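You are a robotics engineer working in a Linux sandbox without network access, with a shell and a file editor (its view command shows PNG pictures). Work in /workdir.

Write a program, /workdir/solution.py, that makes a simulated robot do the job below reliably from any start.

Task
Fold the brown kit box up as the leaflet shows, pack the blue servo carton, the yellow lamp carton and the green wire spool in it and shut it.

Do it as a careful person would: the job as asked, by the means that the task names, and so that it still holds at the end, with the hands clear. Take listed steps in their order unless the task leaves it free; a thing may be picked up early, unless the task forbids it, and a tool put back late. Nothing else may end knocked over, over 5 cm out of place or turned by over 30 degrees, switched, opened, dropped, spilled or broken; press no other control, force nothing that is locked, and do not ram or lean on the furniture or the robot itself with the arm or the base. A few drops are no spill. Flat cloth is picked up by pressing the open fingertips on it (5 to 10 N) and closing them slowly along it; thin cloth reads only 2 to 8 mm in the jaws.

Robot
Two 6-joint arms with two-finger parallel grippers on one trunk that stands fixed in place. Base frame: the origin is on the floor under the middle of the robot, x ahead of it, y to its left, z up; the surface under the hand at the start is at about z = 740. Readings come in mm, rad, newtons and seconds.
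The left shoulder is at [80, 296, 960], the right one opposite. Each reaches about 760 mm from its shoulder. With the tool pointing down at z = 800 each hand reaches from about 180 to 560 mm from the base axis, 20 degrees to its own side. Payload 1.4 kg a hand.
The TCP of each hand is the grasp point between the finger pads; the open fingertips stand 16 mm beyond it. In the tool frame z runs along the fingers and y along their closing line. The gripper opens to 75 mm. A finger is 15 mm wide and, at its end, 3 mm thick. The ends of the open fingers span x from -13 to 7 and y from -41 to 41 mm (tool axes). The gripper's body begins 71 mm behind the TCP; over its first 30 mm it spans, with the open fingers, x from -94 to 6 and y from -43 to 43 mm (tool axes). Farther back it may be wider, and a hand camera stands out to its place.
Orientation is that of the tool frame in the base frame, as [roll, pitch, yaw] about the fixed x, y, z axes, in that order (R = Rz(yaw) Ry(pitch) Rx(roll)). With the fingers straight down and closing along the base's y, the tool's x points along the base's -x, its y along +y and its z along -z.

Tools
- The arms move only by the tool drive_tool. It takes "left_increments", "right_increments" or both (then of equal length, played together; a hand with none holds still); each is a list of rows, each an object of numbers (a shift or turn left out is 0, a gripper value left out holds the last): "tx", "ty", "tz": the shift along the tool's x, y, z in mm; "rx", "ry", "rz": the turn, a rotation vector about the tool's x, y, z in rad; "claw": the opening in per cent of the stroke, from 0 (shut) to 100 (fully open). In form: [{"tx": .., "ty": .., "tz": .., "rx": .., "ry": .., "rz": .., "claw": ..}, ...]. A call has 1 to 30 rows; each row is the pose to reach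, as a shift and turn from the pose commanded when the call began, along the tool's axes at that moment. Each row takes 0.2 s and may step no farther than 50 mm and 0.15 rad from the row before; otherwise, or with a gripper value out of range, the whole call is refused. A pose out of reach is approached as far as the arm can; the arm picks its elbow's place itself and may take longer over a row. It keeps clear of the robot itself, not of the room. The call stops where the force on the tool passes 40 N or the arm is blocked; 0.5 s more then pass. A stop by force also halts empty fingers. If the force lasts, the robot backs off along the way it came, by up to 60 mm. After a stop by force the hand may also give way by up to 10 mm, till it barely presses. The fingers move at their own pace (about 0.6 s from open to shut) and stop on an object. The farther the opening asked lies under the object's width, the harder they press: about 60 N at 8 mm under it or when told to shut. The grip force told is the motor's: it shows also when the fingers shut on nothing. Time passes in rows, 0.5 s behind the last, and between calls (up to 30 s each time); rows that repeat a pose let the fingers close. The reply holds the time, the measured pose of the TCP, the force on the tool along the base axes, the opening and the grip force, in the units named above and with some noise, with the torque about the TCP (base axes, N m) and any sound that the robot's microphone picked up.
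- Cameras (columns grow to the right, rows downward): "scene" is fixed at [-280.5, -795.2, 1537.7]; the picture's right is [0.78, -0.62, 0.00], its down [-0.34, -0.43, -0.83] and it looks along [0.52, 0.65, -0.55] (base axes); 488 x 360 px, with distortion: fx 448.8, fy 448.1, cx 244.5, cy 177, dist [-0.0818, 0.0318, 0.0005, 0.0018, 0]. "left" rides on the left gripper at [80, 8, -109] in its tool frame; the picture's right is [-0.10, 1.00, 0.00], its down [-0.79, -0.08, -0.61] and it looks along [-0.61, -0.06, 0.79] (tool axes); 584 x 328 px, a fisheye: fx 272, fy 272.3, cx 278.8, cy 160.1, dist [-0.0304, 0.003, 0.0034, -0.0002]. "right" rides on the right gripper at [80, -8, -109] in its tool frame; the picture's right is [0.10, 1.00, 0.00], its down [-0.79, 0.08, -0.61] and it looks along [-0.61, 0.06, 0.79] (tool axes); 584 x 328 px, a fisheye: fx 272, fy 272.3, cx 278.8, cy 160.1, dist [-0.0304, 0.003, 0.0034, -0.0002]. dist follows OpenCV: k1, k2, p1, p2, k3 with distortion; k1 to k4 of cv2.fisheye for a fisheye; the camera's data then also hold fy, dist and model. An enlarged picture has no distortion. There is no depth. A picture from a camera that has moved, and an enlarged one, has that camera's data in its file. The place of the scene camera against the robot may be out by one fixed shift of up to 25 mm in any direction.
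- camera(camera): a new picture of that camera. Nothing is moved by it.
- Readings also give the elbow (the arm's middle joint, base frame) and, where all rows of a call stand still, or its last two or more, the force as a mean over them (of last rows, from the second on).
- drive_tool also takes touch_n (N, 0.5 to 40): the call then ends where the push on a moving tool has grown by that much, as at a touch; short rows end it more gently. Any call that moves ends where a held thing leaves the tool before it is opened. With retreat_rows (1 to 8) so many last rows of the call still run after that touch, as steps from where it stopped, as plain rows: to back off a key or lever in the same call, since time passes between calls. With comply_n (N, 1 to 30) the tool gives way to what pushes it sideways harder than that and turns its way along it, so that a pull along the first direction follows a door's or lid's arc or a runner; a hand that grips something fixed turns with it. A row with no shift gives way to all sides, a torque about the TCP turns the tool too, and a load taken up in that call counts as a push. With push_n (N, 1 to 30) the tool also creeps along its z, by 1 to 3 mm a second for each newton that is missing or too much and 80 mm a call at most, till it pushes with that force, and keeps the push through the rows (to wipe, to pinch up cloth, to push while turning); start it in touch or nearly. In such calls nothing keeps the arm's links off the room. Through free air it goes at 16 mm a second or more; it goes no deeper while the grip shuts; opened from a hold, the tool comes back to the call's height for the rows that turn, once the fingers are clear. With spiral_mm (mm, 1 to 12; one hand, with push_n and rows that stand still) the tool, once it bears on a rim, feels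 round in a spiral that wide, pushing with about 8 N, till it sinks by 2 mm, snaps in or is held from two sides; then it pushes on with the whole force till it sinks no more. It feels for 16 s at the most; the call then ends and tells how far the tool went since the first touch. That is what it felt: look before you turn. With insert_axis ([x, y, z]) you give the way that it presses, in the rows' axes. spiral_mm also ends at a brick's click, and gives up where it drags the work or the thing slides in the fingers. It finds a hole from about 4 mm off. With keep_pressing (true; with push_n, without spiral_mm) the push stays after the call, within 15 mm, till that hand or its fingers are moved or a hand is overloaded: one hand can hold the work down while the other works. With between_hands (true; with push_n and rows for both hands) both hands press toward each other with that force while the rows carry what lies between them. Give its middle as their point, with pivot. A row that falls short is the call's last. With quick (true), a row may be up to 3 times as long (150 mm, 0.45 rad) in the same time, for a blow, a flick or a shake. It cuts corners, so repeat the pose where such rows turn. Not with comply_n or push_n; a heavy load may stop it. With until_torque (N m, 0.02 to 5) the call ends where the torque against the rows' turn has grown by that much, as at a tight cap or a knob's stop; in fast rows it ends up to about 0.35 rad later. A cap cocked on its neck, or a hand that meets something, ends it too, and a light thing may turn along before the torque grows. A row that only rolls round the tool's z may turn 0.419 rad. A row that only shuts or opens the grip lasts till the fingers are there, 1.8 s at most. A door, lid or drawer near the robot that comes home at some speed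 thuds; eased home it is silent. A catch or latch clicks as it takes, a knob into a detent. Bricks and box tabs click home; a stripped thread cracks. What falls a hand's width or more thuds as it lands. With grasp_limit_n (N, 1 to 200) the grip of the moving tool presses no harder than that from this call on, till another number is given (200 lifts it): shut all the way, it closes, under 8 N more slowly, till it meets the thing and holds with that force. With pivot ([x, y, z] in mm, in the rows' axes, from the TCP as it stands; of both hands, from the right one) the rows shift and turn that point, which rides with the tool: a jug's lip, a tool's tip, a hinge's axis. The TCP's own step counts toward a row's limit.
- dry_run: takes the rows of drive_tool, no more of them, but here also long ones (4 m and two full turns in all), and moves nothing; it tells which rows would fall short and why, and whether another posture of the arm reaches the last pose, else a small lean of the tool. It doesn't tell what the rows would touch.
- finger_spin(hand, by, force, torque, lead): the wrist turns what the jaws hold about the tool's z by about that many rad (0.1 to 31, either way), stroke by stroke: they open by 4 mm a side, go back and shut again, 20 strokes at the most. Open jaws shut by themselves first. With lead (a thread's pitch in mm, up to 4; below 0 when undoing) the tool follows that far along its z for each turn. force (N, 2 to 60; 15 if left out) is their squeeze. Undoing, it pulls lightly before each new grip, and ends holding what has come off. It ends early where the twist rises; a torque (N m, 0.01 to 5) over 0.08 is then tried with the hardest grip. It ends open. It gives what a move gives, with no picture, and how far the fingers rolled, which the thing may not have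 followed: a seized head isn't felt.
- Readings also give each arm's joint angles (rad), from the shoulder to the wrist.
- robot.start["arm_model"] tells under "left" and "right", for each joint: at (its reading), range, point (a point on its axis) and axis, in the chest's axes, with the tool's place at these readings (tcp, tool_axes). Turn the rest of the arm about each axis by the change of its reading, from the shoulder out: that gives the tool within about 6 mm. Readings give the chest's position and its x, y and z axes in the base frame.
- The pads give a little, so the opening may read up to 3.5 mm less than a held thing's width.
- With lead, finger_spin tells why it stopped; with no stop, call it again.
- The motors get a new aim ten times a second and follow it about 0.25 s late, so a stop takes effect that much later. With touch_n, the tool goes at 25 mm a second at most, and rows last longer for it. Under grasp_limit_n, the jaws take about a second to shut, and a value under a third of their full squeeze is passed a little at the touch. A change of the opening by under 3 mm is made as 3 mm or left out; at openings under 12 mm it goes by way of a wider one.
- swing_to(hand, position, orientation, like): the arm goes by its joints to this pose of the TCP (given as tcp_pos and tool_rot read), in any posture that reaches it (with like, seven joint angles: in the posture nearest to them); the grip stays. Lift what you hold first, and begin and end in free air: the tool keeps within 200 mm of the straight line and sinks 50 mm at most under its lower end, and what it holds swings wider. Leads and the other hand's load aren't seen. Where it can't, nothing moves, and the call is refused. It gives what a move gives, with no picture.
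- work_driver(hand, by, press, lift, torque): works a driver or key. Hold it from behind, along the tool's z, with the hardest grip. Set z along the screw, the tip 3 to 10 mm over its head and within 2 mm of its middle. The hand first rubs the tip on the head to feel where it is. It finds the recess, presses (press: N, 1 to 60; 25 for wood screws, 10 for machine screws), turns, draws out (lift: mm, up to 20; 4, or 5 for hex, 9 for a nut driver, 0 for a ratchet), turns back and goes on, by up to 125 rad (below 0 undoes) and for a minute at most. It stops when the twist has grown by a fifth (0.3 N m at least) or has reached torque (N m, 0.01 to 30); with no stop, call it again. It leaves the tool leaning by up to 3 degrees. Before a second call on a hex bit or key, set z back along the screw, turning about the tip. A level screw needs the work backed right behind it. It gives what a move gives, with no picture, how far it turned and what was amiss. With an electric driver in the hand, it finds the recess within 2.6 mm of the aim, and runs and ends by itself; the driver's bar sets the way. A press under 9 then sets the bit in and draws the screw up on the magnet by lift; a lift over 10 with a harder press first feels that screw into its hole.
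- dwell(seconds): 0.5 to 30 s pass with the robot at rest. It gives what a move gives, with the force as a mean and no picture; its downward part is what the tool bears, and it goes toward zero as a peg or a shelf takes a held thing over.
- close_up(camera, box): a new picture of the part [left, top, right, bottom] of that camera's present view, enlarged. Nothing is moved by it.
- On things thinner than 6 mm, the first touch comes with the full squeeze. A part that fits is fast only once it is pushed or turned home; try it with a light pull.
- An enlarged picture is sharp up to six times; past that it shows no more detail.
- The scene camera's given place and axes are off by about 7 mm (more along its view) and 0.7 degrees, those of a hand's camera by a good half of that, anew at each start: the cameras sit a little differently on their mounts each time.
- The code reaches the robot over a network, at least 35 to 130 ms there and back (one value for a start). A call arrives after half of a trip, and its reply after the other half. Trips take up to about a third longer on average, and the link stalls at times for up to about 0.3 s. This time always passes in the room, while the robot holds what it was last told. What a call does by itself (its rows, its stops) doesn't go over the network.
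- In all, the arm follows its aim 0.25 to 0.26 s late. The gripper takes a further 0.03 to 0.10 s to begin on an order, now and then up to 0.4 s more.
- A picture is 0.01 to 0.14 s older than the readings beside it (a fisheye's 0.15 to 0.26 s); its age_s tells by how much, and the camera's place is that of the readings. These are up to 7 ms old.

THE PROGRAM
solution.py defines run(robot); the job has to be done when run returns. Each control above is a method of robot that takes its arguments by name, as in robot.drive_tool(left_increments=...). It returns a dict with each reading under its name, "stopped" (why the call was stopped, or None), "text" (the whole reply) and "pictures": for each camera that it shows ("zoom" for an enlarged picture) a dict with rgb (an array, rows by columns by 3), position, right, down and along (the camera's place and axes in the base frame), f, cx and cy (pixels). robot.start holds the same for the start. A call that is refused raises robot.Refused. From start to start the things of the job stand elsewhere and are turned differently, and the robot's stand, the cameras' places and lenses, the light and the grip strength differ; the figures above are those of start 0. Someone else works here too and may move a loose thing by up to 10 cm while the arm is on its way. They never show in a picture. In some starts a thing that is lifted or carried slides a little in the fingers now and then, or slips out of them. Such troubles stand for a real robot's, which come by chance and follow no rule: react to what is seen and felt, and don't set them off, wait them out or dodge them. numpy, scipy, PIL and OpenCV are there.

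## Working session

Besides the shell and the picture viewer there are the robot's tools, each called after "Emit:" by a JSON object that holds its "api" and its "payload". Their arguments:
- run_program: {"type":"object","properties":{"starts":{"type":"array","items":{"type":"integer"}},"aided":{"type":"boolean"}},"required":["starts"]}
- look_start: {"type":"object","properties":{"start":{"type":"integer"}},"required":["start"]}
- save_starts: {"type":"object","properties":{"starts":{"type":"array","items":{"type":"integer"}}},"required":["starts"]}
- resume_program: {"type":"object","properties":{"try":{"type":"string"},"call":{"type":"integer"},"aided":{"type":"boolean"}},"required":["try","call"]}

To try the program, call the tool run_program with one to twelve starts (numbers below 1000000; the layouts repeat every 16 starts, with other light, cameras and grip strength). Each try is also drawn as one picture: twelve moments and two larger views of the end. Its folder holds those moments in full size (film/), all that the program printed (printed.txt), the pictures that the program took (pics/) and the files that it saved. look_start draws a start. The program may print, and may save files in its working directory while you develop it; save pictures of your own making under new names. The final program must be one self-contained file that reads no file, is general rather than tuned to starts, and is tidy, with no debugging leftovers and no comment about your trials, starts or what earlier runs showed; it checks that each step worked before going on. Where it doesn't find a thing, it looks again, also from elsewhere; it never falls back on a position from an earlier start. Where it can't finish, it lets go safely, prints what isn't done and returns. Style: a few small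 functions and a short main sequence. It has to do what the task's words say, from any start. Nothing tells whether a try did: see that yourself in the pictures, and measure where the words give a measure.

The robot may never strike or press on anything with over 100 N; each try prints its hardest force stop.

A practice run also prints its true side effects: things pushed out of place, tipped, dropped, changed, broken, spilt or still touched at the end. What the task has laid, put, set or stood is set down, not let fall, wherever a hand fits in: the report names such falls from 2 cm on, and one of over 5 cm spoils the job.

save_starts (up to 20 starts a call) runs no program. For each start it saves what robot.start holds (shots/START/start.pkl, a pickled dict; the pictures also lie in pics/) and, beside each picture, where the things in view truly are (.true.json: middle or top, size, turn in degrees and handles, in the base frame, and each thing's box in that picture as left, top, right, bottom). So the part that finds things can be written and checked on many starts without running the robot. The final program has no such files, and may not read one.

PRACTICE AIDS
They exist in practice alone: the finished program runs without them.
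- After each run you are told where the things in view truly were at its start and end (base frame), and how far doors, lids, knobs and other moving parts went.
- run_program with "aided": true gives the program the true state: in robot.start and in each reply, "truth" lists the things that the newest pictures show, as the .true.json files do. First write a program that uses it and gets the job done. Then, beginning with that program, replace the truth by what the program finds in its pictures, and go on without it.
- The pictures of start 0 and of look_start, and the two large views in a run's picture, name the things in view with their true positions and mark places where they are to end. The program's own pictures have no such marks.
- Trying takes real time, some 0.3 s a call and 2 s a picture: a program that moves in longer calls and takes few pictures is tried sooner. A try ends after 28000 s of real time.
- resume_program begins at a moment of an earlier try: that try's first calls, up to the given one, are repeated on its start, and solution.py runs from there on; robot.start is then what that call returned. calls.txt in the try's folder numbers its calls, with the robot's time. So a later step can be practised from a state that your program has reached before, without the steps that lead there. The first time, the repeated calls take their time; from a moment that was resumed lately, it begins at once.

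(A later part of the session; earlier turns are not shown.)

```bash
cd /workdir; ls; ls dev | head -150; ls runs | tail -20
```

```text
__pycache__
an1.py
dev
geo0.py
mont.py
pics
rect0.py
runs
shots
solution.py
start0
v
a.out
an10.py
an11.py
an12.py
an13.py
an14.py
an15.py
an2.py
an20.py
an21.py
an22.py
an23.py
an24.py
an25.py
an26.py
an27.py
an28.py
an29.py
an3.py
an30.py
an31.py
an32.py
an33.py
an34.py
an35.py
an4.py
an40.py
an41.py
an5.py
an50.py
an51.py
an52.py
an53.py
an6.py
an7.py
an8.py
an9.py
b.out
build.sh
cal0.pkl
cal1.pkl
cal_057_start1.pkl
cal_057_start13.pkl
cal_057_start4.pkl
cal_057_start6.pkl
call.sh
counter
dv.sh
e1.py
e2.py
e3.py
ed.py
fake.py
last.sh
layouts.py
leaflets.pkl
lib.py
lib2.py
lid.sh
logs.py
mk.sh
o1.txt
o2.txt
old_p4_055.py
old_p4_058.py
old_p4_hand.py
old_p4_hand_068.py
old_p4_hand_071.py
old_p5_a.py
old_p5_see_068.py
old_p5_see_071.py
old_p5_survey_068.py
old_p5_survey_071.py
old_p6_048.py
old_p6_055.py
old_p6_058.py
old_p6_059.py
old_p6_060.py
old_p6_062.py
old_p6_block.py
old_p6_fold_068.py
old_p6_fold_071.py
old_p6_pad.py
old_p6_pry.py
old_p7_055.py
old_p7_058.py
old_p7_060.py
old_p7_lid_068.py
old_p7_lid_071.py
old_p8_pack_068.py
old_p8_pack_071.py
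old_p9_060.py
old_p9_main_068.py
old_p9_main_071.py
old_see_058.py
old_see_059.py
old_survey_058.py
old_x_common.py
outline.pkl
p1_geom.py
p2_cam.py
p3_box.py
p4_hand.py
p5_see.py
p5_survey.py
p6_fold.py
p7_lid.py
p8_pack.py
p9_main.py
ps.log
sim.py
sim_0.pkl
sim_0.txt
sim_1.pkl
sim_1.txt
sim_10.pkl
sim_10.txt
sim_11.pkl
sim_11.txt
sim_12.pkl
sim_12.txt
sim_13.pkl
sim_13.txt
sim_14.pkl
sim_14.txt
sim_15.pkl
sim_15.txt
sim_2.pkl
sim_2.txt
sim_20.pkl
sim_20.txt
sim_29.pkl
sim_29.txt
sim_3.pkl
sim_3.txt
sim_4.pkl
sim_4.txt
sim_5.pkl
sim_5.txt
sim_6.pkl
sim_6.txt
sim_7.pkl
sim_7.txt
sim_8.pkl
sim_8.txt
sim_9.pkl
sim_9.txt
sim_a.log
sm.sh
t1.py
071_start13
071_start14
071_start15
071_start3
071_start4
071_start6
071_start7
071_start9
072_start10
072_start13
072_start14
072_start16
072_start2
072_start20
072_start22
072_start29
072_start30
072_start31
072_start5
072_start8
```

```bash
cd /workdir/dev; wc -l p*.py x_common.py x24.py; cat p9_main.py; cat x24.py; cat x_common.py
```

```text
   191 p1_geom.py
   107 p2_cam.py
    78 p3_box.py
   244 p4_hand.py
   350 p5_see.py
   193 p5_survey.py
   506 p6_fold.py
   109 p7_lid.py
   213 p8_pack.py
   124 p9_main.py
    86 x_common.py
     5 x24.py
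  2206 total


# ---------------------------------------------------------------- the job

def recover(hand, closely):
    """Both hands let go, and one looks at the box afresh; if wanted, also at each crease that is in doubt."""
    rig = hand.rig
    for each in rig.hands:
        each.let_go()
    rig.doubt = {name: max(doubt, 8) for name, doubt in rig.doubt.items()}
    inspect(hand, *(name for name in CREASES if closely and rig.doubt[name] > 10 and name not in rig.locked))


def until(rig, goal, done, move, tries):
    """Repeat a move till the goal is seen to be reached, and recover from the troubles on the way."""
    troubles, recovered = 0, 0
    while troubles < 5:
        try:
            if recovered < troubles:
                recover(rig.hands[troubles % 2], troubles == recovered + 1)
                recovered = troubles
            if done():
                return
            if not tries:
                break
            tries -= 1
            move()
        except (Trouble, rig.robot.Refused) as trouble:
            troubles += 1
            print('TROUBLE', trouble)
    raise Trouble(goal)


def fold(rig, name, least, move, *how, tries=5):
    """Repeat a move till a crease stays folded by the least angle."""
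    until(rig, f"folding the {name}", lambda: rig.box.angles[name] >= least, lambda: move(rig, *how), tries)


def folded(rig, names):
    return sum(rig.box.angles[name] for name in names)


def raise_side(rig, name, demands):
    """The next move for a side. While the box cannot be slid, prying goes on till the pinch meets ever lower demands."""
    angle, movable = rig.box.angles[name], max(rig.box.angles[side] for side in SIDES) > 45
    if angle > 45:
        push_side(rig, name, 155)
    elif angle > RAISED and (movable or ease_of_turning(rig, name) > next(demands, -9)):
        turn_up(rig, name)
    else:
        pry(rig, name)


def fold_sides(rig):
    """The side that is easier to get at comes first; should it fail, it is tried again once the box can be slid by the other."""
    def ease(name):
        return ease_of_turning(rig, name) - 5 * (rig.inland(rig.box.frame(name)[:3, 3]) < 60)

    first, second = sorted(SIDES, key=ease, reverse=True)
    for turn, name in enumerate((first, second, first)):
        try:
            fold(rig, name, 86, raise_side, name, iter((-0.3, -0.6, -1)), tries=18)
        except Trouble:
            if turn:
                raise
            recover(rig.hands[0], True)
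    mark(rig, 'sides')


def fold_ears(rig):
    """Fold the ears that can be got at."""
    for name in EARS:
        if "back" in name or rig.box.angles["front wall"] < 25:
            fold(rig, name, 85, push_ear, name)


def fold_front(rig):
    def attempt():
        fold_ears(rig)
        until(rig, "lifting the inner wall", lambda: folded(rig, FRONT) > 23, lambda: pry(rig, "inner wall"), 8)
        fold_ears(rig)
        for name in SIDES:
            fold(rig, name, 86, push_side, name, 95)
        mark(rig, 'pried')
        roll_front(rig)
        if rig.locked:
            seat_front(rig)

    until(rig, "locking the front wall", lambda: rig.locked and rig.clicks, attempt, 6)
    mark(rig, 'front')


def fold_lid(rig):
    def attempt():
        fold_ears(rig)
        until(rig, "lifting the lid flap", lambda: folded(rig, BACK) > 26, lambda: pry(rig, "lid flap"), 8)
        raise_lid(rig)

    until(rig, "raising the back wall", lambda: rig.box.angles["back wall"] > 31, attempt, 4)
    mark(rig, 'raised')
    for name in WINGS:
        fold(rig, name, 78, twist, name, 154)
    fold(rig, "lid flap", 45, twist, "lid flap", 108)
    mark(rig, 'wings')


def fill(rig):
    """The box is packed where it can be shut."""
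    work, hold = lowering(), tucking()
    until(rig, "placing the box", lambda: share_out(rig, work.stages_for(rig.box), work, hold).hand, lambda: arrange(rig, work, hold, "lid"), 3)
    for name in ITEMS:
        until(rig, f"packing the {name}", lambda: name in rig.packed, lambda: pack(rig, name), 12)
    mark(rig, 'packed')


def shut(rig):
    def attempt():
        if rig.box.angles["back wall"] < 25 or rig.box.angles["lid flap"] < 40:
            fold_lid(rig)
        if not shut_lid(rig):
            for name in WINGS:
                twist(rig, name, 158)

    until(rig, "shutting the lid", lambda: "lid" in rig.locked, attempt, 5)
def main(robot):
    rig=new_rig(robot); survey(rig); print('edge',where(rig.edge)); mark(rig,'surveyed')
    for step in (fold_sides,fold_front,fold_lid,fill,shut): step(rig)
    for hand in rig.hands: hand.park()
    print('DONE',show(truth(rig)))

import pickle, time, os
np.set_printoptions(precision=1,suppress=True,linewidth=200)
LOG=[]; TRUE={}; TRACE=[]
def truth(rig):
    r=rig.reply
    for t in r.get('truth',[]):
        n=t['name'][14:] or 'base'
        if t['name'].startswith('brown kit box') and n in PANELS:
            if 'moves' in t: TRUE[n]=t['now']
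            if n=='base': TRUE['pose']=frame([t['centre'][0],t['centre'][1],740],rot(Z,t['yaw']))
        elif t['name'] in ITEMS and 'centre' in t: TRUE[t['name']]=(t['centre'],t['yaw'],t['tilt'])
    if 'pose' not in TRUE: return rig.box
    b=Box(TRUE['pose'],{k:v for k,v in TRUE.items() if k in PANELS})
    pts=[(apply(inv(b.pose)@b.frame(n),(BOUNDS[n][0]+BOUNDS[n][1])/2),t['centre']) for t in r.get('truth',[]) for n in [t['name'][14:]] if t['name'].startswith('brown kit box') and n in ('lid','lid flap','inner wall','front wall','back wall') and 'centre' in t]
    num=den=0
    for p,c in pts:
        d=apply(inv(b.pose),c); num+=p[0]*d[1]-p[1]*d[0]; den+=p[:2]@p[:2]
    b.pose=b.pose@frame(rotation=rot(Z,np.degrees(num/(den+100**2))))
    return b
SHORT={''.join(w[0] for w in k.split()):k for k in PANELS}
def show(b): return ' '.join(f'{s}{b.angles[k]:.0f}' for s,k in SHORT.items() if abs(b.angles[k])>2.5)
def where(T): return '(%.0f,%.0f,%.0f)'%(*T[:2,3],yaw_of(T)%360)
def rig_axes(h): return h.rig.box.pose[:3,:3]
def differ(a,b,least=2.5): return ' '.join(f'{s}{a.angles[k]:.0f}' for s,k in SHORT.items() if abs(a.angles[k]-b.angles[k])>least)
def trace(h,tag):
    r=h.rig.reply
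    if 'truth' in r: print('     .',tag,f"w{h.opening():.0f}"*(h.opening()>1),(r['stopped'] or '')[:30],differ(truth(h.rig),h.rig.box))
def log_view(hand,view,fit):
    rig=hand.rig; t=truth(rig); pic=dict(view.picture); pic['rgb']=cv2.imencode('.jpg',pic['rgb'],[1,97])[1]
    LOG.append(dict(side=hand.side,pic=pic,pose=hand.pose(),reading=hand.reading(),mount=hand.mount,grey=hand.grey,true=(t.pose,t.angles),prior=(rig.box.pose,rig.box.angles),doubt=dict(rig.doubt),clock=rig.reply['clock'],
        fit=fit and (fit.box.pose,fit.box.angles,fit.camera),balls=[h.chain.balls(h.pose(),h.opening()) for h in rig.hands]))
    bad=fit and fit.misses>1.5*fit.matches+4
    if fit: print(f'    see{len(LOG)-1} {hand.side[0]} t{rig.reply["clock"]:.0f} {sum(fit.matches)}/{sum(fit.misses)}',where(fit.box.pose),differ(fit.box,rig.box),'| true',where(t.pose),differ(t,fit.box,3.5),'| amiss'*any(bad),*[s for s,b in zip(SHORT,bad) if b])
    else: print(f'    see{len(LOG)-1} nothing')
def save_state(rig,name='state.pkl'):
    d={k:v for k,v in rig.__dict__.items() if k not in('robot','hands','box','reply')}; d['things']={k:tuple(v) for k,v in rig.things.items()}
    pickle.dump(([{k:v for k,v in h.__dict__.items() if k not in('rig','chain','nominal')} for h in rig.hands],(rig.box.pose,rig.box.angles),[h.chain.__dict__ for h in rig.hands],d,TRUE),open(name,'wb'))
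def mark(rig,tag):
    rig.ask('dwell',seconds=.55); save_state(rig,tag+'.pkl'); print('MARK',tag,round(rig.reply['clock'],1),where(rig.box.pose),show(rig.box))
def load_state(robot,path):
    ds,B,cs,d,T=pickle.load(open('/workdir/runs/'+path,'rb')); rig=Rig.__new__(Rig); rig.robot=robot; rig.hands=[]
    rig.reply=robot.dwell(seconds=.5)
    for e,c in zip(ds,cs):
        h=Hand.__new__(Hand); h.__dict__.update(e); h.rig=rig; h.chain=Chain.__new__(Chain); h.chain.__dict__.update(c); h.nominal=copy(h.chain); h.nominal.offsets=np.zeros(6); h.nominal.stand=np.eye(4); rig.hands.append(h)
    rig.locked={}; rig.__dict__.update(d); rig.packed=d['packed'] if isinstance(d.get('packed'),dict) else {n:inv(B[0])@d['things'][n][0] for n in d.get('packed',())}; TRUE.update(T); rig.box=Box(*B); rig.things={k:Block(v[0],np.array(v[1]),np.array(v[2])) for k,v in rig.things.items()}
    RIG[:]=[rig]; return rig
RIG=[]
def new_rig(robot):
    RIG[:]=[Rig(robot)]; return RIG[0]
def run(robot):
    try: main(Spy(robot))
    except Trouble as e: print('TROUBLE',e)
    finally:
        pickle.dump(LOG,open('log.pkl','wb'))
        if RIG: mark(RIG[0],'end')
class Spy:
    """prints what the robot says beyond its readings"""
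    def __init__(s,robot): s.r=robot; s.start=robot.start; s.Refused=robot.Refused
    def __getattr__(s,name):
        f=getattr(s.r,name)
        def g(**k):
            r=f(**k)
            if name in('drive_tool','swing_to'):
                odd=[l for l in r['text'].split('\n') if l.strip() and not l.startswith(('clock','left_','right_','chest','truth','stops so far')) and 'joints allow' not in l]
                if odd: print('  SAYS',r['clock'],' | '.join(odd)[:200])
            return r
        return g
_out=open('dev.txt','w',buffering=1) if '/workdir/dev' not in os.getcwd() else None
_print=print
def print(*a,**k): _print(*a,**k,file=_out)
def resumed(robot,runs='07*'):
    """the state at the mark whose time is that of robot.start"""
    import glob,re
    now=robot.start['clock']; p0=robot.start['left_tcp_pos']
    hits=[(abs(float(l.split()[2])-now),f,l) for f in glob.glob(f'/workdir/runs/{runs}/dev.txt') for l in open(f) if l.startswith('MARK')]
    _,f,l=min(hits); tag=l.split()[1]; run=f.split('/')[-2]; print('resumed',run,l.strip())
    rig=load_state(robot,f'{run}/{tag}.pkl')
    if [m for m in open(f) if m.startswith('MARK '+tag)][-1]!=l:
        x,y,a=eval(l.split()[3]); rig.box=Box(level(x,y,a,TABLE_Z),{SHORT[k]:float(v) for k,v in re.findall(r' ([a-z]+)(-?\d+)',l.split(')')[1])}); rig.locked={}; rig.clicks=0; TRUE.clear()
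        rig.doubt=dict.fromkeys(CREASES,3.)
        for h in rig.hands:
            h.command,h.load,h.unsure=h.reading(),np.zeros(6),True; h.goal,h.width=h.pose(),h.opening(); h.swing(h.goal)
    return rig
def variant():
    return int(open('/workdir/dev/counter').read())
```

```bash
cd /workdir/dev; cat p1_geom.py p3_box.py
```

```text
from copy import copy
from functools import cached_property
from typing import Callable, NamedTuple

import cv2
import numpy as np
from numpy.linalg import inv, norm
from scipy.ndimage import map_coordinates, minimum_filter1d
from scipy.spatial.transform import Rotation

TABLE_Z = 740.0
X, Y, Z = np.eye(3)
CROSS = np.swapaxes(np.cross(np.eye(3)[:, None], np.eye(3)), 1, 2)


# ---------------------------------------------------------------- rigid frames

def frame(position=(0, 0, 0), rotation=np.eye(3)):
    """One pose, or an array of poses."""
    T = np.zeros(np.broadcast_shapes(np.shape(position)[:-1], np.shape(rotation)[:-2]) + (4, 4))
    T[..., :3, :3], T[..., :3, 3], T[..., 3, 3] = rotation, position, 1
    return T


def rot(axis, degrees):
    angle = np.radians(degrees)[..., None, None]
    K = (CROSS @ unit(axis)[..., None, :, None])[..., 0]
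    return np.eye(3) + np.sin(angle) * K + (1 - np.cos(angle)) * K @ K


def unit(v):
    return np.asarray(v, float) / (norm(v, axis=-1, keepdims=True) + 1e-12)


def dot(a, b):
    return (a * b).sum(-1)


def exp6(v):
    return frame(v[:3], Rotation.from_rotvec(v[3:6]).as_matrix())


def log6(T):
    return np.r_[T[:3, 3], Rotation.from_matrix(T[:3, :3]).as_rotvec()]


def apply(T, points):
    """One point or an array of them, carried by one pose or by each of many."""
    shift = T[..., :3, 3] if T.ndim == 2 or np.ndim(points) == 1 else T[..., None, :3, 3]
    return np.asarray(points, float) @ np.swapaxes(T[..., :3, :3], -1, -2) + shift


def grid(*values):
    """All combinations, as one array for each list of values."""
    return [a.ravel() for a in np.meshgrid(*values, indexing="ij")]


def level(x, y, yaw, z=0.0):
    """Poses that are shifted and turned about the vertical."""
    return frame(np.stack(np.broadcast_arrays(x, y, z), -1), rot(Z, yaw))


def yaw_of(T):
    return np.degrees(np.arctan2(T[..., 1, 0], T[..., 0, 0]))


class Block(NamedTuple):
    """A cuboid: its frame, and two opposite corners in it."""
    pose: np.ndarray
    low: tuple
    high: tuple


def distances(blocks, points):
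    """From points (..., 3) to each of the blocks."""
    poses, low, high = map(np.array, zip(*blocks))
    T = inv(poses)
    local = (points @ T[:, :3, :3].reshape(-1, 3).T).reshape(*points.shape[:-1], len(T), 3) + T[:, :3, 3]
    outside = local - np.clip(local, low, high)
    return np.sqrt(np.einsum("...k,...k", outside, outside))


# ---------------------------------------------------------------- kinematics

class Chain:
    """Forward and inverse kinematics of one arm, from the robot's own arm model."""

    JOINTS = [0, 1, 3, 4, 5, 6]
    FINGER_BALLS, UPPER_BALLS = 10, 3
    MASSES = (0.0, 1.5, 1.0, 0.5, 0.4, 0.7)

    def __init__(self, start, side):
        model = start["arm_model"][side]
        chest = frame(start["chest position"], np.transpose(start["chest axes"]))
        self.at = np.array(model["at"])[self.JOINTS]
        self.low, self.high = np.array(model["range"])[self.JOINTS].T
        self.points = apply(chest, model["point"])[self.JOINTS]
        self.axes = unit(model["axis"])[self.JOINTS] @ chest[:3, :3].T
        self.tool = chest @ frame(model["tcp"], Rotation.from_matrix(np.transpose(model["tool_axes"])).as_matrix())
        self.sign, self.offsets, self.stand = np.sign(self.axes[0, 2]), np.zeros(6), np.eye(4)
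        tool, p, _ = self.joints(np.array([0, 0, 0, 0, np.pi / 2, 0]))
        self.base = p[0, :2]
        self.shoulder = np.array([p[1, 0] - p[0, 0], p[1, 2]])
        self.upper, self.lower, self.link = norm(p[2] - p[1]), norm(p[3] - p[2]), p[4, 2] - p[3, 2]
        self.bend = np.arctan2(p[3, 0] - p[2, 0], p[3, 2] - p[2, 2])
        self.wrist = apply(inv(tool), p[3] + self.link * Z)

    def correct(self, offsets, shift, lean):
        """Give the joints offsets and the stand a lean, such that the tool lies by this shift from where it read at the start."""
        self.offsets, self.stand = offsets, np.eye(4)
        self.stand = frame(self.tool[:3, 3] + shift, rot(Y, lean)) @ frame(-self.pose(self.at)[:3, 3])

    def joints(self, q):
        """Tool pose, and a point on each joint's axis with the axis' direction, for joint angles (..., 6)."""
        turns = rot(self.axes, np.degrees(q + self.offsets - self.at))
        T = frame(self.points - (turns @ self.points[..., None])[..., 0], turns)
        for k in range(6):
            T[..., k, :, :] = (T[..., k - 1, :, :] if k else self.stand) @ T[..., k, :, :]
        points, axes = ((T[..., :3, :3] @ v[..., None])[..., 0] for v in (self.points, self.axes))
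        return T[..., 5, :, :] @ self.tool, points + T[..., :3, 3], axes

    def pose(self, q):
        return self.joints(q)[0]

    def sweep(self, start, end):
        """Tool poses from one set of joint angles to another, a row apart."""
        rate = [self.jacobian(start + k * (end - start)) @ (end - start) for k in (0, 0.5, 1)]
        count = int(max(max(norm(v[:3]) / 35, norm(v[3:]) / 0.112) for v in rate)) + 1
        return self.pose(np.linspace(start, end, count + 1)[1:])

    def jacobian(self, q):
        T, points, axes = self.joints(q)
        return np.c_[np.cross(axes, T[:3, 3] - points), axes].T

    def gravity(self, q):
        """Rough torque of the links' weight on each joint, in N m."""
        T, points, axes = self.joints(q)
        ends = np.vstack([points[1:], apply(T, (-44, 0, -60))])
        moments = np.cross((points + ends)[None] / 2 - points[:, None], -Z) * np.array(self.MASSES)[:, None]
        return 0.0098 * np.triu(np.einsum("jmk,jk->jm", moments, axes)).sum(1)

    def solve(self, T):
        """Joint angles for tool poses (..., 4, 4) and the room left to the nearest limit, in rad."""
        T = inv(self.stand) @ T
        w = apply(T, self.wrist)
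        heading = np.arctan2(w[..., 1] - self.base[1], w[..., 0] - self.base[0])
        c, s = np.cos(heading), np.sin(heading)
        x, z = (np.stack([c * T[..., 0, k] + s * T[..., 1, k], c * T[..., 1, k] - s * T[..., 0, k], T[..., 2, k]], -1)
                for k in (0, 2))
        pitch = np.arctan2(z[..., 0], z[..., 2]) % (2 * np.pi)
        x0 = np.stack([np.cos(pitch), 0 * pitch, -np.sin(pitch)], -1)
        roll = np.arctan2((x * np.cross(z, x0)).sum(-1), (x * x0).sum(-1))
        r = norm(w[..., :2] - self.base, axis=-1) - self.shoulder[0] - self.link * np.sin(pitch)
        h = w[..., 2] - self.shoulder[1] - self.link * np.cos(pitch)
        cosine = (r * r + h * h - self.upper ** 2 - self.lower ** 2) / (2 * self.upper * self.lower)
        knee = np.arccos(np.clip(cosine, -1, 1))
        lift = np.arctan2(r, h) - np.arctan2(self.lower * np.sin(knee), self.upper + self.lower * np.cos(knee))
        elbow = knee - self.bend
        q = np.stack([self.sign * heading, lift, elbow, pitch - lift - elbow,
                      np.pi / 2 - self.sign * np.arcsin(np.clip(z[..., 1], -1, 1)), self.sign * roll], -1) - self.offsets
        room = np.minimum(q - self.low, self.high - q).min(-1)
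        return q, np.minimum(room, np.where(cosine < 1, (knee - 0.25) / 2, 0.875 - cosine))

    def balls(self, T, opening):
        """Balls (x, y, z, radius) that cover the hand, the wrist and the forearm at tool poses (..., 4, 4)."""
        half = opening / 2
        finger = np.array([(-1, half + 1.5, 11, 6), (-6, half + 3, -3, 11), (-8, half + 6, -25, 15), (-20, half + 4, -13, 9), (-28, half + 7, -33, 13)])
        body = [*[(x, y, -57, 17) for x in (-9, -33, -57, -80) for y in (-half - 14, half + 14)],
                *[(x, y, -78, 20) for x in (-12, -44, -79) for y in (-30, 30)], (-80, 0, -102, 18),
                *[(-44, 0, z, 32) for z in (-105, -140, -175)],
                *[(x, 0, -124, 13) for x in (5, 30, 55)], (90, -8 * self.sign, -122, 36)]
        hand = np.vstack([finger, finger * (1, -1, 1, 1), body])
        q = self.solve(T)[0] + self.offsets
        heading, lift, pitch = self.sign * q[..., :1], q[..., 1:2], q[..., 1:4].sum(-1, keepdims=True)
        out = np.cos(heading) * X + np.sin(heading) * Y
        link, across = np.sin(pitch) * out + np.cos(pitch) * Z, np.sin(pitch) * Z - np.cos(pitch) * out
        wrist = apply(inv(self.stand), apply(T, self.wrist))
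        knuckle = wrist - self.link * link
        shoulder = np.r_[self.base, self.shoulder[1]] + self.shoulder[0] * out
        elbow = shoulder + self.upper * (np.sin(lift) * out + np.cos(lift) * Z)
        arm = [wrist + 70 * across, knuckle + 25 * link + 55 * across, *np.linspace(knuckle, elbow, 6), *np.linspace(elbow, shoulder, 6)[1:4]]
        centres = np.concatenate([apply(T, hand[:, :3]), apply(self.stand, np.stack(arm, -2))], -2)
        radii = np.r_[hand[:, 3], 42, 35, [47] * 9]
        return np.concatenate([centres, np.broadcast_to(radii[:, None], centres.shape[:-1] + (1,))], -1)


def gap(a, b):
    """Least distance between two sets of balls."""
    p, q = a[..., :3], np.swapaxes(b[..., :3], -1, -2)
    squares = (p * p).sum(-1, keepdims=True) + (q * q).sum(-2, keepdims=True) - 2 * p @ q
    return (np.sqrt(abs(squares)) - a[..., :, None, 3] - b[..., None, :, 3]).min((-1, -2))


# ---------------------------------------------------------------- the box

CARD = 3.0


def strip(*half):
    """A panel that is symmetric about the blank's long axis, from its right half."""
    return [*half, *[(-x, y) for x, y in half[::-1]]]


# Name: parent, a point on the crease, the way from the crease into the flat panel, outline. The box frame lies
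# under the middle of the base, with x toward the right side and y toward the lid.
PANELS = {
    "base": (None, (0, 0), (1, 0), strip((91.5, -81.5), (91.5, 81.5))),
    "front wall": ("base", (0, -81.5), (0, -1), strip((92.2, -129.5), (92.2, -81.5))),
    "wall top": ("front wall", (0, -129.5), (0, -1), strip((88.6, -136.4), (89, -129.5))),
    "inner wall": ("wall top", (0, -136.4), (0, -1),
                   strip((33, -182.1), (35, -185.2), (65, -185.2), (67, -182.1), (85.9, -182.1), (88.6, -136.4))),
    "back wall": ("base", (0, 81.5), (0, 1), strip((91.4, 81.5), (91.4, 130))),
    "lid": ("back wall", (0, 130), (0, 1), strip((87.4, 130), (87.4, 282.8))),
    "lid flap": ("lid", (0, 282.8), (0, 1), strip((82, 282.8), (70.4, 322.7))),
}
for word, s in (("right", 1), ("left", -1)):
    for name, parent, crease, way, outline in (
            ("side", "base", (91.5, 0), (1, 0), [(91.5, -78.4), (139.5, -78.4), (139.5, 78.4), (91.5, 78.4)]),
            ("front ear", word + " side", (116, -78.4), (0, -1),
             [(95.1, -137.8), (127.6, -137.8), (137.6, -117.7), (137.6, -78.4), (95.1, -78.4)]),
            ("back ear", word + " side", (116, 78.4), (0, 1),
             [(94.8, 78.4), (137.5, 78.4), (137.5, 114.1), (127.4, 134.2), (94.8, 134.2)]),
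            ("lid wing", "lid", (87.4, 220), (1, 0), [(87.4, 136.1), (95.3, 138.5), (103.7, 144.2), (112.4, 154.4), (120.4, 167.4),
                                                      (126.8, 180.8), (126.8, 260.8), (87.4, 276.2)])):
        PANELS[f"{word} {name}"] = (parent, (s * crease[0], crease[1]), (s * way[0], way[1]), [(s * x, y) for x, y in outline[::s]])


def crease_frame(name):
    """A panel's frame in the flat blank: x from its crease into it, y along the crease, z out of its inner face."""
    _, point, way, _ = PANELS[name]
    return frame((*point, CARD / 2), np.c_[(*way, 0), np.cross(Z, (*way, 0)), Z])


CREASES = list(PANELS)[1:]
JOINTS = {name: (inv(crease_frame(parent)) if parent else np.eye(4)) @ crease_frame(name) for name, (parent, *_) in PANELS.items()}
OUTLINES = {name: apply(inv(crease_frame(name)), [(x, y, CARD / 2) for x, y in PANELS[name][3]]) for name in PANELS}
BOUNDS = {name: (points.min(0) - CARD / 2 * Z, points.max(0) + CARD / 2 * Z) for name, points in OUTLINES.items()}


class Box:
    """Where the box stands and how far each crease is folded, in degrees."""

    def __init__(self, pose, angles=None):
        self.pose, self.angles = pose, {**dict.fromkeys(PANELS, 0.0), **(angles or {})}

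    def folded(self, angles):
        return Box(self.pose, {**self.angles, **angles})

    def at(self, pose):
        return Box(pose, self.angles)

    def changed(self, change):
        """The box shifted along its x and y, turned, and with each crease folded further."""
        return Box(self.pose @ level(*change[:3]),
                   {name: self.angles[name] + more for name, more in zip(CREASES, change[3:])})

    @cached_property
    def frames(self):
        frames, turns = {None: self.pose}, frame(rotation=rot(-Y, [self.angles[name] for name in PANELS]))
        for (name, (parent, *_)), turn in zip(PANELS.items(), turns):
            frames[name] = frames[parent] @ JOINTS[name] @ turn
        return {name: frames[name] for name in PANELS}

    def frame(self, name, angle=None):
        """A panel's frame in the base frame; with an angle, as if its own crease were folded that far."""
        return self.frames[name] if angle is None else self.frames[name] @ frame(rotation=rot(-Y, angle - self.angles[name]))

    def blocks(self):
        return {name: Block(pose, *BOUNDS[name]) for name, pose in self.frames.items()}
```

```bash
cd /workdir/dev; cat p4_hand.py
```

```text
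# ---------------------------------------------------------------- the hands

FURNITURE = {"table": Block(np.eye(4), (-2000, -2000, 0), (2000, 2000, TABLE_Z)),
             "shelf": Block(np.eye(4), (-200, -445, 805), (192, 445, 885)),
             "trunk": Block(np.eye(4), (-200, -110, 0), (80, 110, 2000)),
             "left post": Block(np.eye(4), (10, 250, 885), (115, 350, 1000)),
             "right post": Block(np.eye(4), (10, -350, 885), (115, -250, 1000))}


class Trouble(Exception):
    """A move did not work, or cannot be done as things stand."""


class Stage(NamedTuple):
    """A moment in a hand's work: the box's state, the tool's pose or a choice of poses, its opening and its push."""
    box: Box
    pose: np.ndarray
    width: float = 0
    force: np.ndarray = np.zeros(3)


class Work(NamedTuple):
    """A choice of paths for a hand: their stages for a given box, what the fingers may touch, and each path's cost."""
    stages_for: Callable
    touched: list
    cost: np.ndarray

    def path(self, box, n):
        return [stage._replace(pose=stage.pose[n]) for stage in self.stages_for(box)]


def linger(rows, count):
    return rows + rows[-1:] * count


class Hand:
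    """One arm. Poses are true poses in the base frame; the readings' errors are calibrated out."""

    STIFFNESS = np.array([80.0, 80.0, 80.0, 10.0, 10.0, 10.0])
    FLEX = np.array([0, 0.0005, 0.002, 0.008, 0.008, 0])
    FRICTION = np.array([0.003, 0.006, 0.004, 0.003, 0.003, 0.004])
    MOST_YIELD = 0.29

    def __init__(self, rig, side):
        start = rig.robot.start
        self.rig, self.side, self.nominal, self.chain = rig, side, Chain(start, side), Chain(start, side)
        self.lead, self.load = np.zeros((2, 6))
        self.command = self.reading()
        self.goal, self.width, self.unsure = self.pose(), self.opening(), True
        self.mount = inv(self.reading()) @ camera_pose(start["pictures"][side])
        self.lens = start["pictures"][side]
        self.grey = table_grey(self.lens["rgb"])

    @property
    def other(self):
        return self.rig.hands[self.side == "left"]

    def pointing(self, position, tilt, roll):
        """The pose in which the fingers point down and, by the tilt, away from the arm's base."""
        away = np.asarray(position)[..., :2] - self.chain.base
        heading = np.degrees(np.arctan2(away[..., 1], away[..., 0]))
        return frame(position, rot(Z, heading) @ rot(Y, 180 - tilt) @ rot(Z, roll))

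    def reading(self):
        rotation = Rotation.from_euler("xyz", self.rig.reply[self.side + "_tool_rot"])
        return frame(self.rig.reply[self.side + "_tcp_pos"], rotation.as_matrix())

    def opening(self):
        return self.rig.reply[self.side + "_gripper_width"]

    def balls(self, pose=None):
        return self.chain.balls(self.goal if pose is None else pose, self.width)

    def torque(self):
        """What the joints press with, from how far they trail their command."""
        lag = self.nominal.solve(self.command)[0] - self.nominal.solve(self.reading())[0]
        return self.STIFFNESS * (lag - np.clip(lag, -0.008, 0.008))

    def pose(self, reading=None):
        """The true pose now, or for an earlier reading in free air."""
        reading, torque = (self.reading(), self.torque()) if reading is None else (reading, 0)
        q = self.nominal.solve(reading)[0]
        return self.chain.pose(q + self.FLEX * (self.chain.gravity(q) - torque)) @ inv(self.nominal.pose(q)) @ reading

    def command_for(self, pose):
        q = self.chain.solve(pose)[0]
        aim = q - self.FLEX * (self.chain.gravity(q) - self.load) + self.lead + self.load / self.STIFFNESS
        return self.nominal.pose(aim) @ inv(self.chain.pose(q)) @ pose

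    def plan(self, pose, width=None, force=(0, 0, 0), point=(0, 0, TIP_Z), step=20.0):
        """Commands and openings that lead to a pose in which the tool's point presses with a force.

        Each joint is led by what its friction holds it back, and by what it yields under the force."""
        width = self.width if width is None else width
        q, end = self.chain.solve(self.goal)[0], self.chain.solve(pose)[0]
        J = self.chain.jacobian(end)
        load = J.T @ np.r_[force, np.cross(pose[:3, :3] @ point, force)] / 1000
        load /= max(1, norm(J[3:] @ (load / self.STIFFNESS)) / self.MOST_YIELD)
        d, give = log6(inv(self.goal) @ pose), J @ ((load - self.load) / self.STIFFNESS)
        count = int(max((norm(d[:3]) + norm(give[:3])) / step, (norm(d[3:]) + norm(give[3:])) / min(0.125, step * 0.008),
                        abs(width - self.width) / 40)) + 1
        start, rows = (self.goal, self.load, self.width), []
        for k in np.arange(1, count + 1) / count:
            self.goal = start[0] @ exp6(d * k)
            self.load, self.width = start[1] + k * (load - start[1]), start[2] + k * (width - start[2])
            last, q = q, self.chain.solve(self.goal)[0]
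            self.lead = np.clip(self.lead + 2 * (q - last), -self.FRICTION, self.FRICTION)
            rows.append((self.command_for(self.goal), self.width))
        return rows

    def increments(self, rows):
        steps = [[*log6(inv(self.command) @ command), np.clip(width / 0.75, 0, 100)] for command, width in rows]
        self.command = rows[-1][0]
        return {self.side + "_increments": [dict(zip(("tx", "ty", "tz", "rx", "ry", "rz", "claw"), map(float, s))) for s in steps]}

    def drive(self, rows, grip=200, others=()):
        """Play the rows, along with those of the other hand; False where the robot stopped them."""
        count = max(len(rows), len(others))
        jobs = [(hand, own + own[-1:] * (count - len(own))) for hand, own in ((self, rows), (self.other, others)) if own]
        for k in range(0, count, 30):
            call = {key: value for hand, own in jobs for key, value in hand.increments(own[k:k + 30]).items()}
            self.rig.ask("drive_tool", **call, grasp_limit_n=grip)
            cut = [hand for hand, _ in jobs if self.rig.reply["stopped"] or f"{hand.side} hand out of reach" in self.rig.reply["text"]]
            for hand in cut:
                hand.command, hand.load, hand.unsure = hand.reading(), np.zeros(6), True
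                hand.goal = hand.pose()
            if cut:
                return False
        return True

    def shortfall(self, point):
        """The force that would take the tool's point the rest of the way to its goal."""
        J = self.chain.jacobian(self.chain.solve(self.goal)[0])
        J = J[:3] + np.cross(J[3:].T, self.goal[:3, :3] @ point).T
        return np.linalg.solve(J / self.STIFFNESS @ J.T / 1000, apply(self.goal, point) - apply(self.pose(), point))

    def move(self, *poses, grip=200, **how):
        return self.drive([row for pose in poses for row in self.plan(pose, **how)], grip)

    def swing(self, pose):
        """Go through free air by the joints; this also makes the commanded pose known."""
        self.goal, self.unsure, (self.lead, self.load) = pose, False, np.zeros((2, 6))
        self.command = self.command_for(pose)
        self.rig.ask("swing_to", hand=self.side, position=self.command[:3, 3].tolist(),
                     orientation=Rotation.from_matrix(self.command[:3, :3]).as_euler("xyz").tolist())

    def clearance(self, poses, width, box, touched=()):
        """Least distance to the box and the other things; the fingers may touch the named ones."""
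        balls, blocks = self.chain.balls(poses, width)[..., :-Chain.UPPER_BALLS, :], {**box.blocks(), **self.rig.things}
        near = distances(blocks.values(), balls[..., :3])
        near[..., :Chain.FINGER_BALLS, [name in touched for name in blocks]] = np.inf
        return (near.min(-1) - balls[..., 3]).min(-1)

    def shortlist(self, stages, touched, cost, least=-np.inf, margin=6):
        """The paths through the stages that this arm can follow, best first, and their ease: 1 is easy, 0 is at a limit.

        Their ease less their cost is above the least."""
        q, room = self.chain.solve(np.stack([stage.pose for stage in stages], 1))
        ease = np.minimum(np.minimum(room / 0.3, (2.55 - q[..., 2]) / 0.4).min(-1), 1)
        ease[abs(np.diff(q, axis=1)).max((1, 2)) > 2] = 0
        order = np.argsort(cost - ease + self.rig.random.uniform(0, 0.1, len(ease)))
        floor = np.maximum(0, least + cost)
        order, found = order[(ease > floor)[order]], np.zeros(0, int)
        while len(order) and len(found) < 150:
            some, order = order[:200], order[200:]
            for box, poses, width, force in stages:
                if not len(some):
                    break
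                ease[some] = np.minimum(ease[some], self.clearance(poses[some], width, box, touched) / margin)
                some = some[(ease > floor)[some] & ((force[2] > -8) | (self.rig.inland(poses[some, :3, 3]) > 45))]
            found = np.r_[found, some]
        found = found[np.argsort((cost - ease)[found])]
        return found, ease[found]

    def route(self, pose, width):
        """Poses along a way by the joints that keeps clear of everything; two bends in it are tried here and there."""
        start, end = self.chain.solve(self.goal)[0], self.chain.solve(pose)[0]
        avoid, random = self.other.balls(), self.rig.random
        bends, best = np.linspace(start, end, 5)[[1, 3]], (np.inf, None)
        for trial in range(300):
            tried = bends + (trial > 0) * random.normal(0, random.choice((0.05, 0.15, 0.35)), (2, 6)) * random.permutation((trial % 2, 1))[:, None]
            stops = [start, *np.clip(tried, self.chain.low + 0.08, self.chain.high - 0.08), end]
            T = np.concatenate([[self.goal], *map(self.chain.sweep, stops, stops[1:])])
            free = np.minimum(self.clearance(T, width, self.rig.box), gap(self.chain.balls(T, width), avoid) - 20)
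            steps = np.arange(len(T))
            lack = np.minimum(25, np.minimum(free[0] + 2 * steps, free[-1] + 2 * steps[::-1]) - 4) - free
            if lack.clip(0).sum() + len(T) / 2 < best[0]:
                bends, best = tried, (lack.clip(0).sum() + len(T) / 2, lack.max(), [*T[1:-1], pose])
            if best[1] <= 0:
                break
        return best[2] if best[1] < 15 else None

    def travel(self, pose, width=None, first=False):
        """Go to a pose by a free way. An idle other hand makes room for that, unless this one has to go first."""
        for step in (37, 37, 20, 10):
            width = self.width if width is None else width
            way = self.route(pose, width)
            if way is None and not first and not self.other.load.any():
                self.other.park(True)
            elif way and self.move(*way, width=width, step=step):
                return self.swing(pose) if self.unsure else None
        raise Trouble(f"no free way for the {self.side} hand")

    def park(self, first=False):
        homes = self.pointing(np.array([(250, 400, 1000), (250, 320, 1010), (270, 240, 1020)]) * (1, -self.chain.sign, 1), 0, 0)
        home = homes[self.clearance(homes, 75, self.rig.box).clip(max=35).argmax()]
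        if norm(log6(inv(self.goal) @ home)) > 1:
            self.travel(home, first=first)

    def let_go(self):
        """If the hand is low enough to be at something, open it a little and draw it back along its fingers."""
        self.command, self.load, self.unsure = self.reading(), np.zeros(6), True
        self.goal, self.width = self.pose(), self.opening()
        if self.goal[2, 3] < TABLE_Z + 170:
            self.drive(linger(self.plan(self.goal, min(self.width + 20, 75)), 2))
            self.move(frame(25 * Z) @ self.goal @ frame(-65 * Z))

    def sight(self, pose):
        return Sight(self.lens, pose @ self.mount, np.vstack([self.balls(pose), self.other.balls()]))

    def view(self):
        self.rig.ask("dwell", seconds=0.5)
        picture, pose = self.rig.robot.camera(camera=self.side)["pictures"][self.side], self.pose()
        return View(picture, pose @ self.mount, np.vstack([self.balls(pose), self.other.balls()]), self.grey)


class Rig:
    """The robot, its last readings, and what is known of the box, the table and the things on it."""

    def __init__(self, robot):
        self.robot, self.reply, self.random = robot, robot.start, np.random.default_rng(0)
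        self.box, self.doubt, self.locked = Box(np.eye(4)), dict.fromkeys(CREASES, 0.0), {}
        self.things, self.edge, self.clicks, self.packed = dict(FURNITURE), np.eye(4), 0, {}
        self.hands = [Hand(self, "left"), Hand(self, "right")]

    def ask(self, control, **arguments):
        self.reply = getattr(self.robot, control)(**arguments)
        self.clicks += self.reply["text"].count("click")

    def inland(self, points):
        """How far beyond the table's near edge the points lie."""
        return apply(inv(self.edge), points)[..., 0]
```

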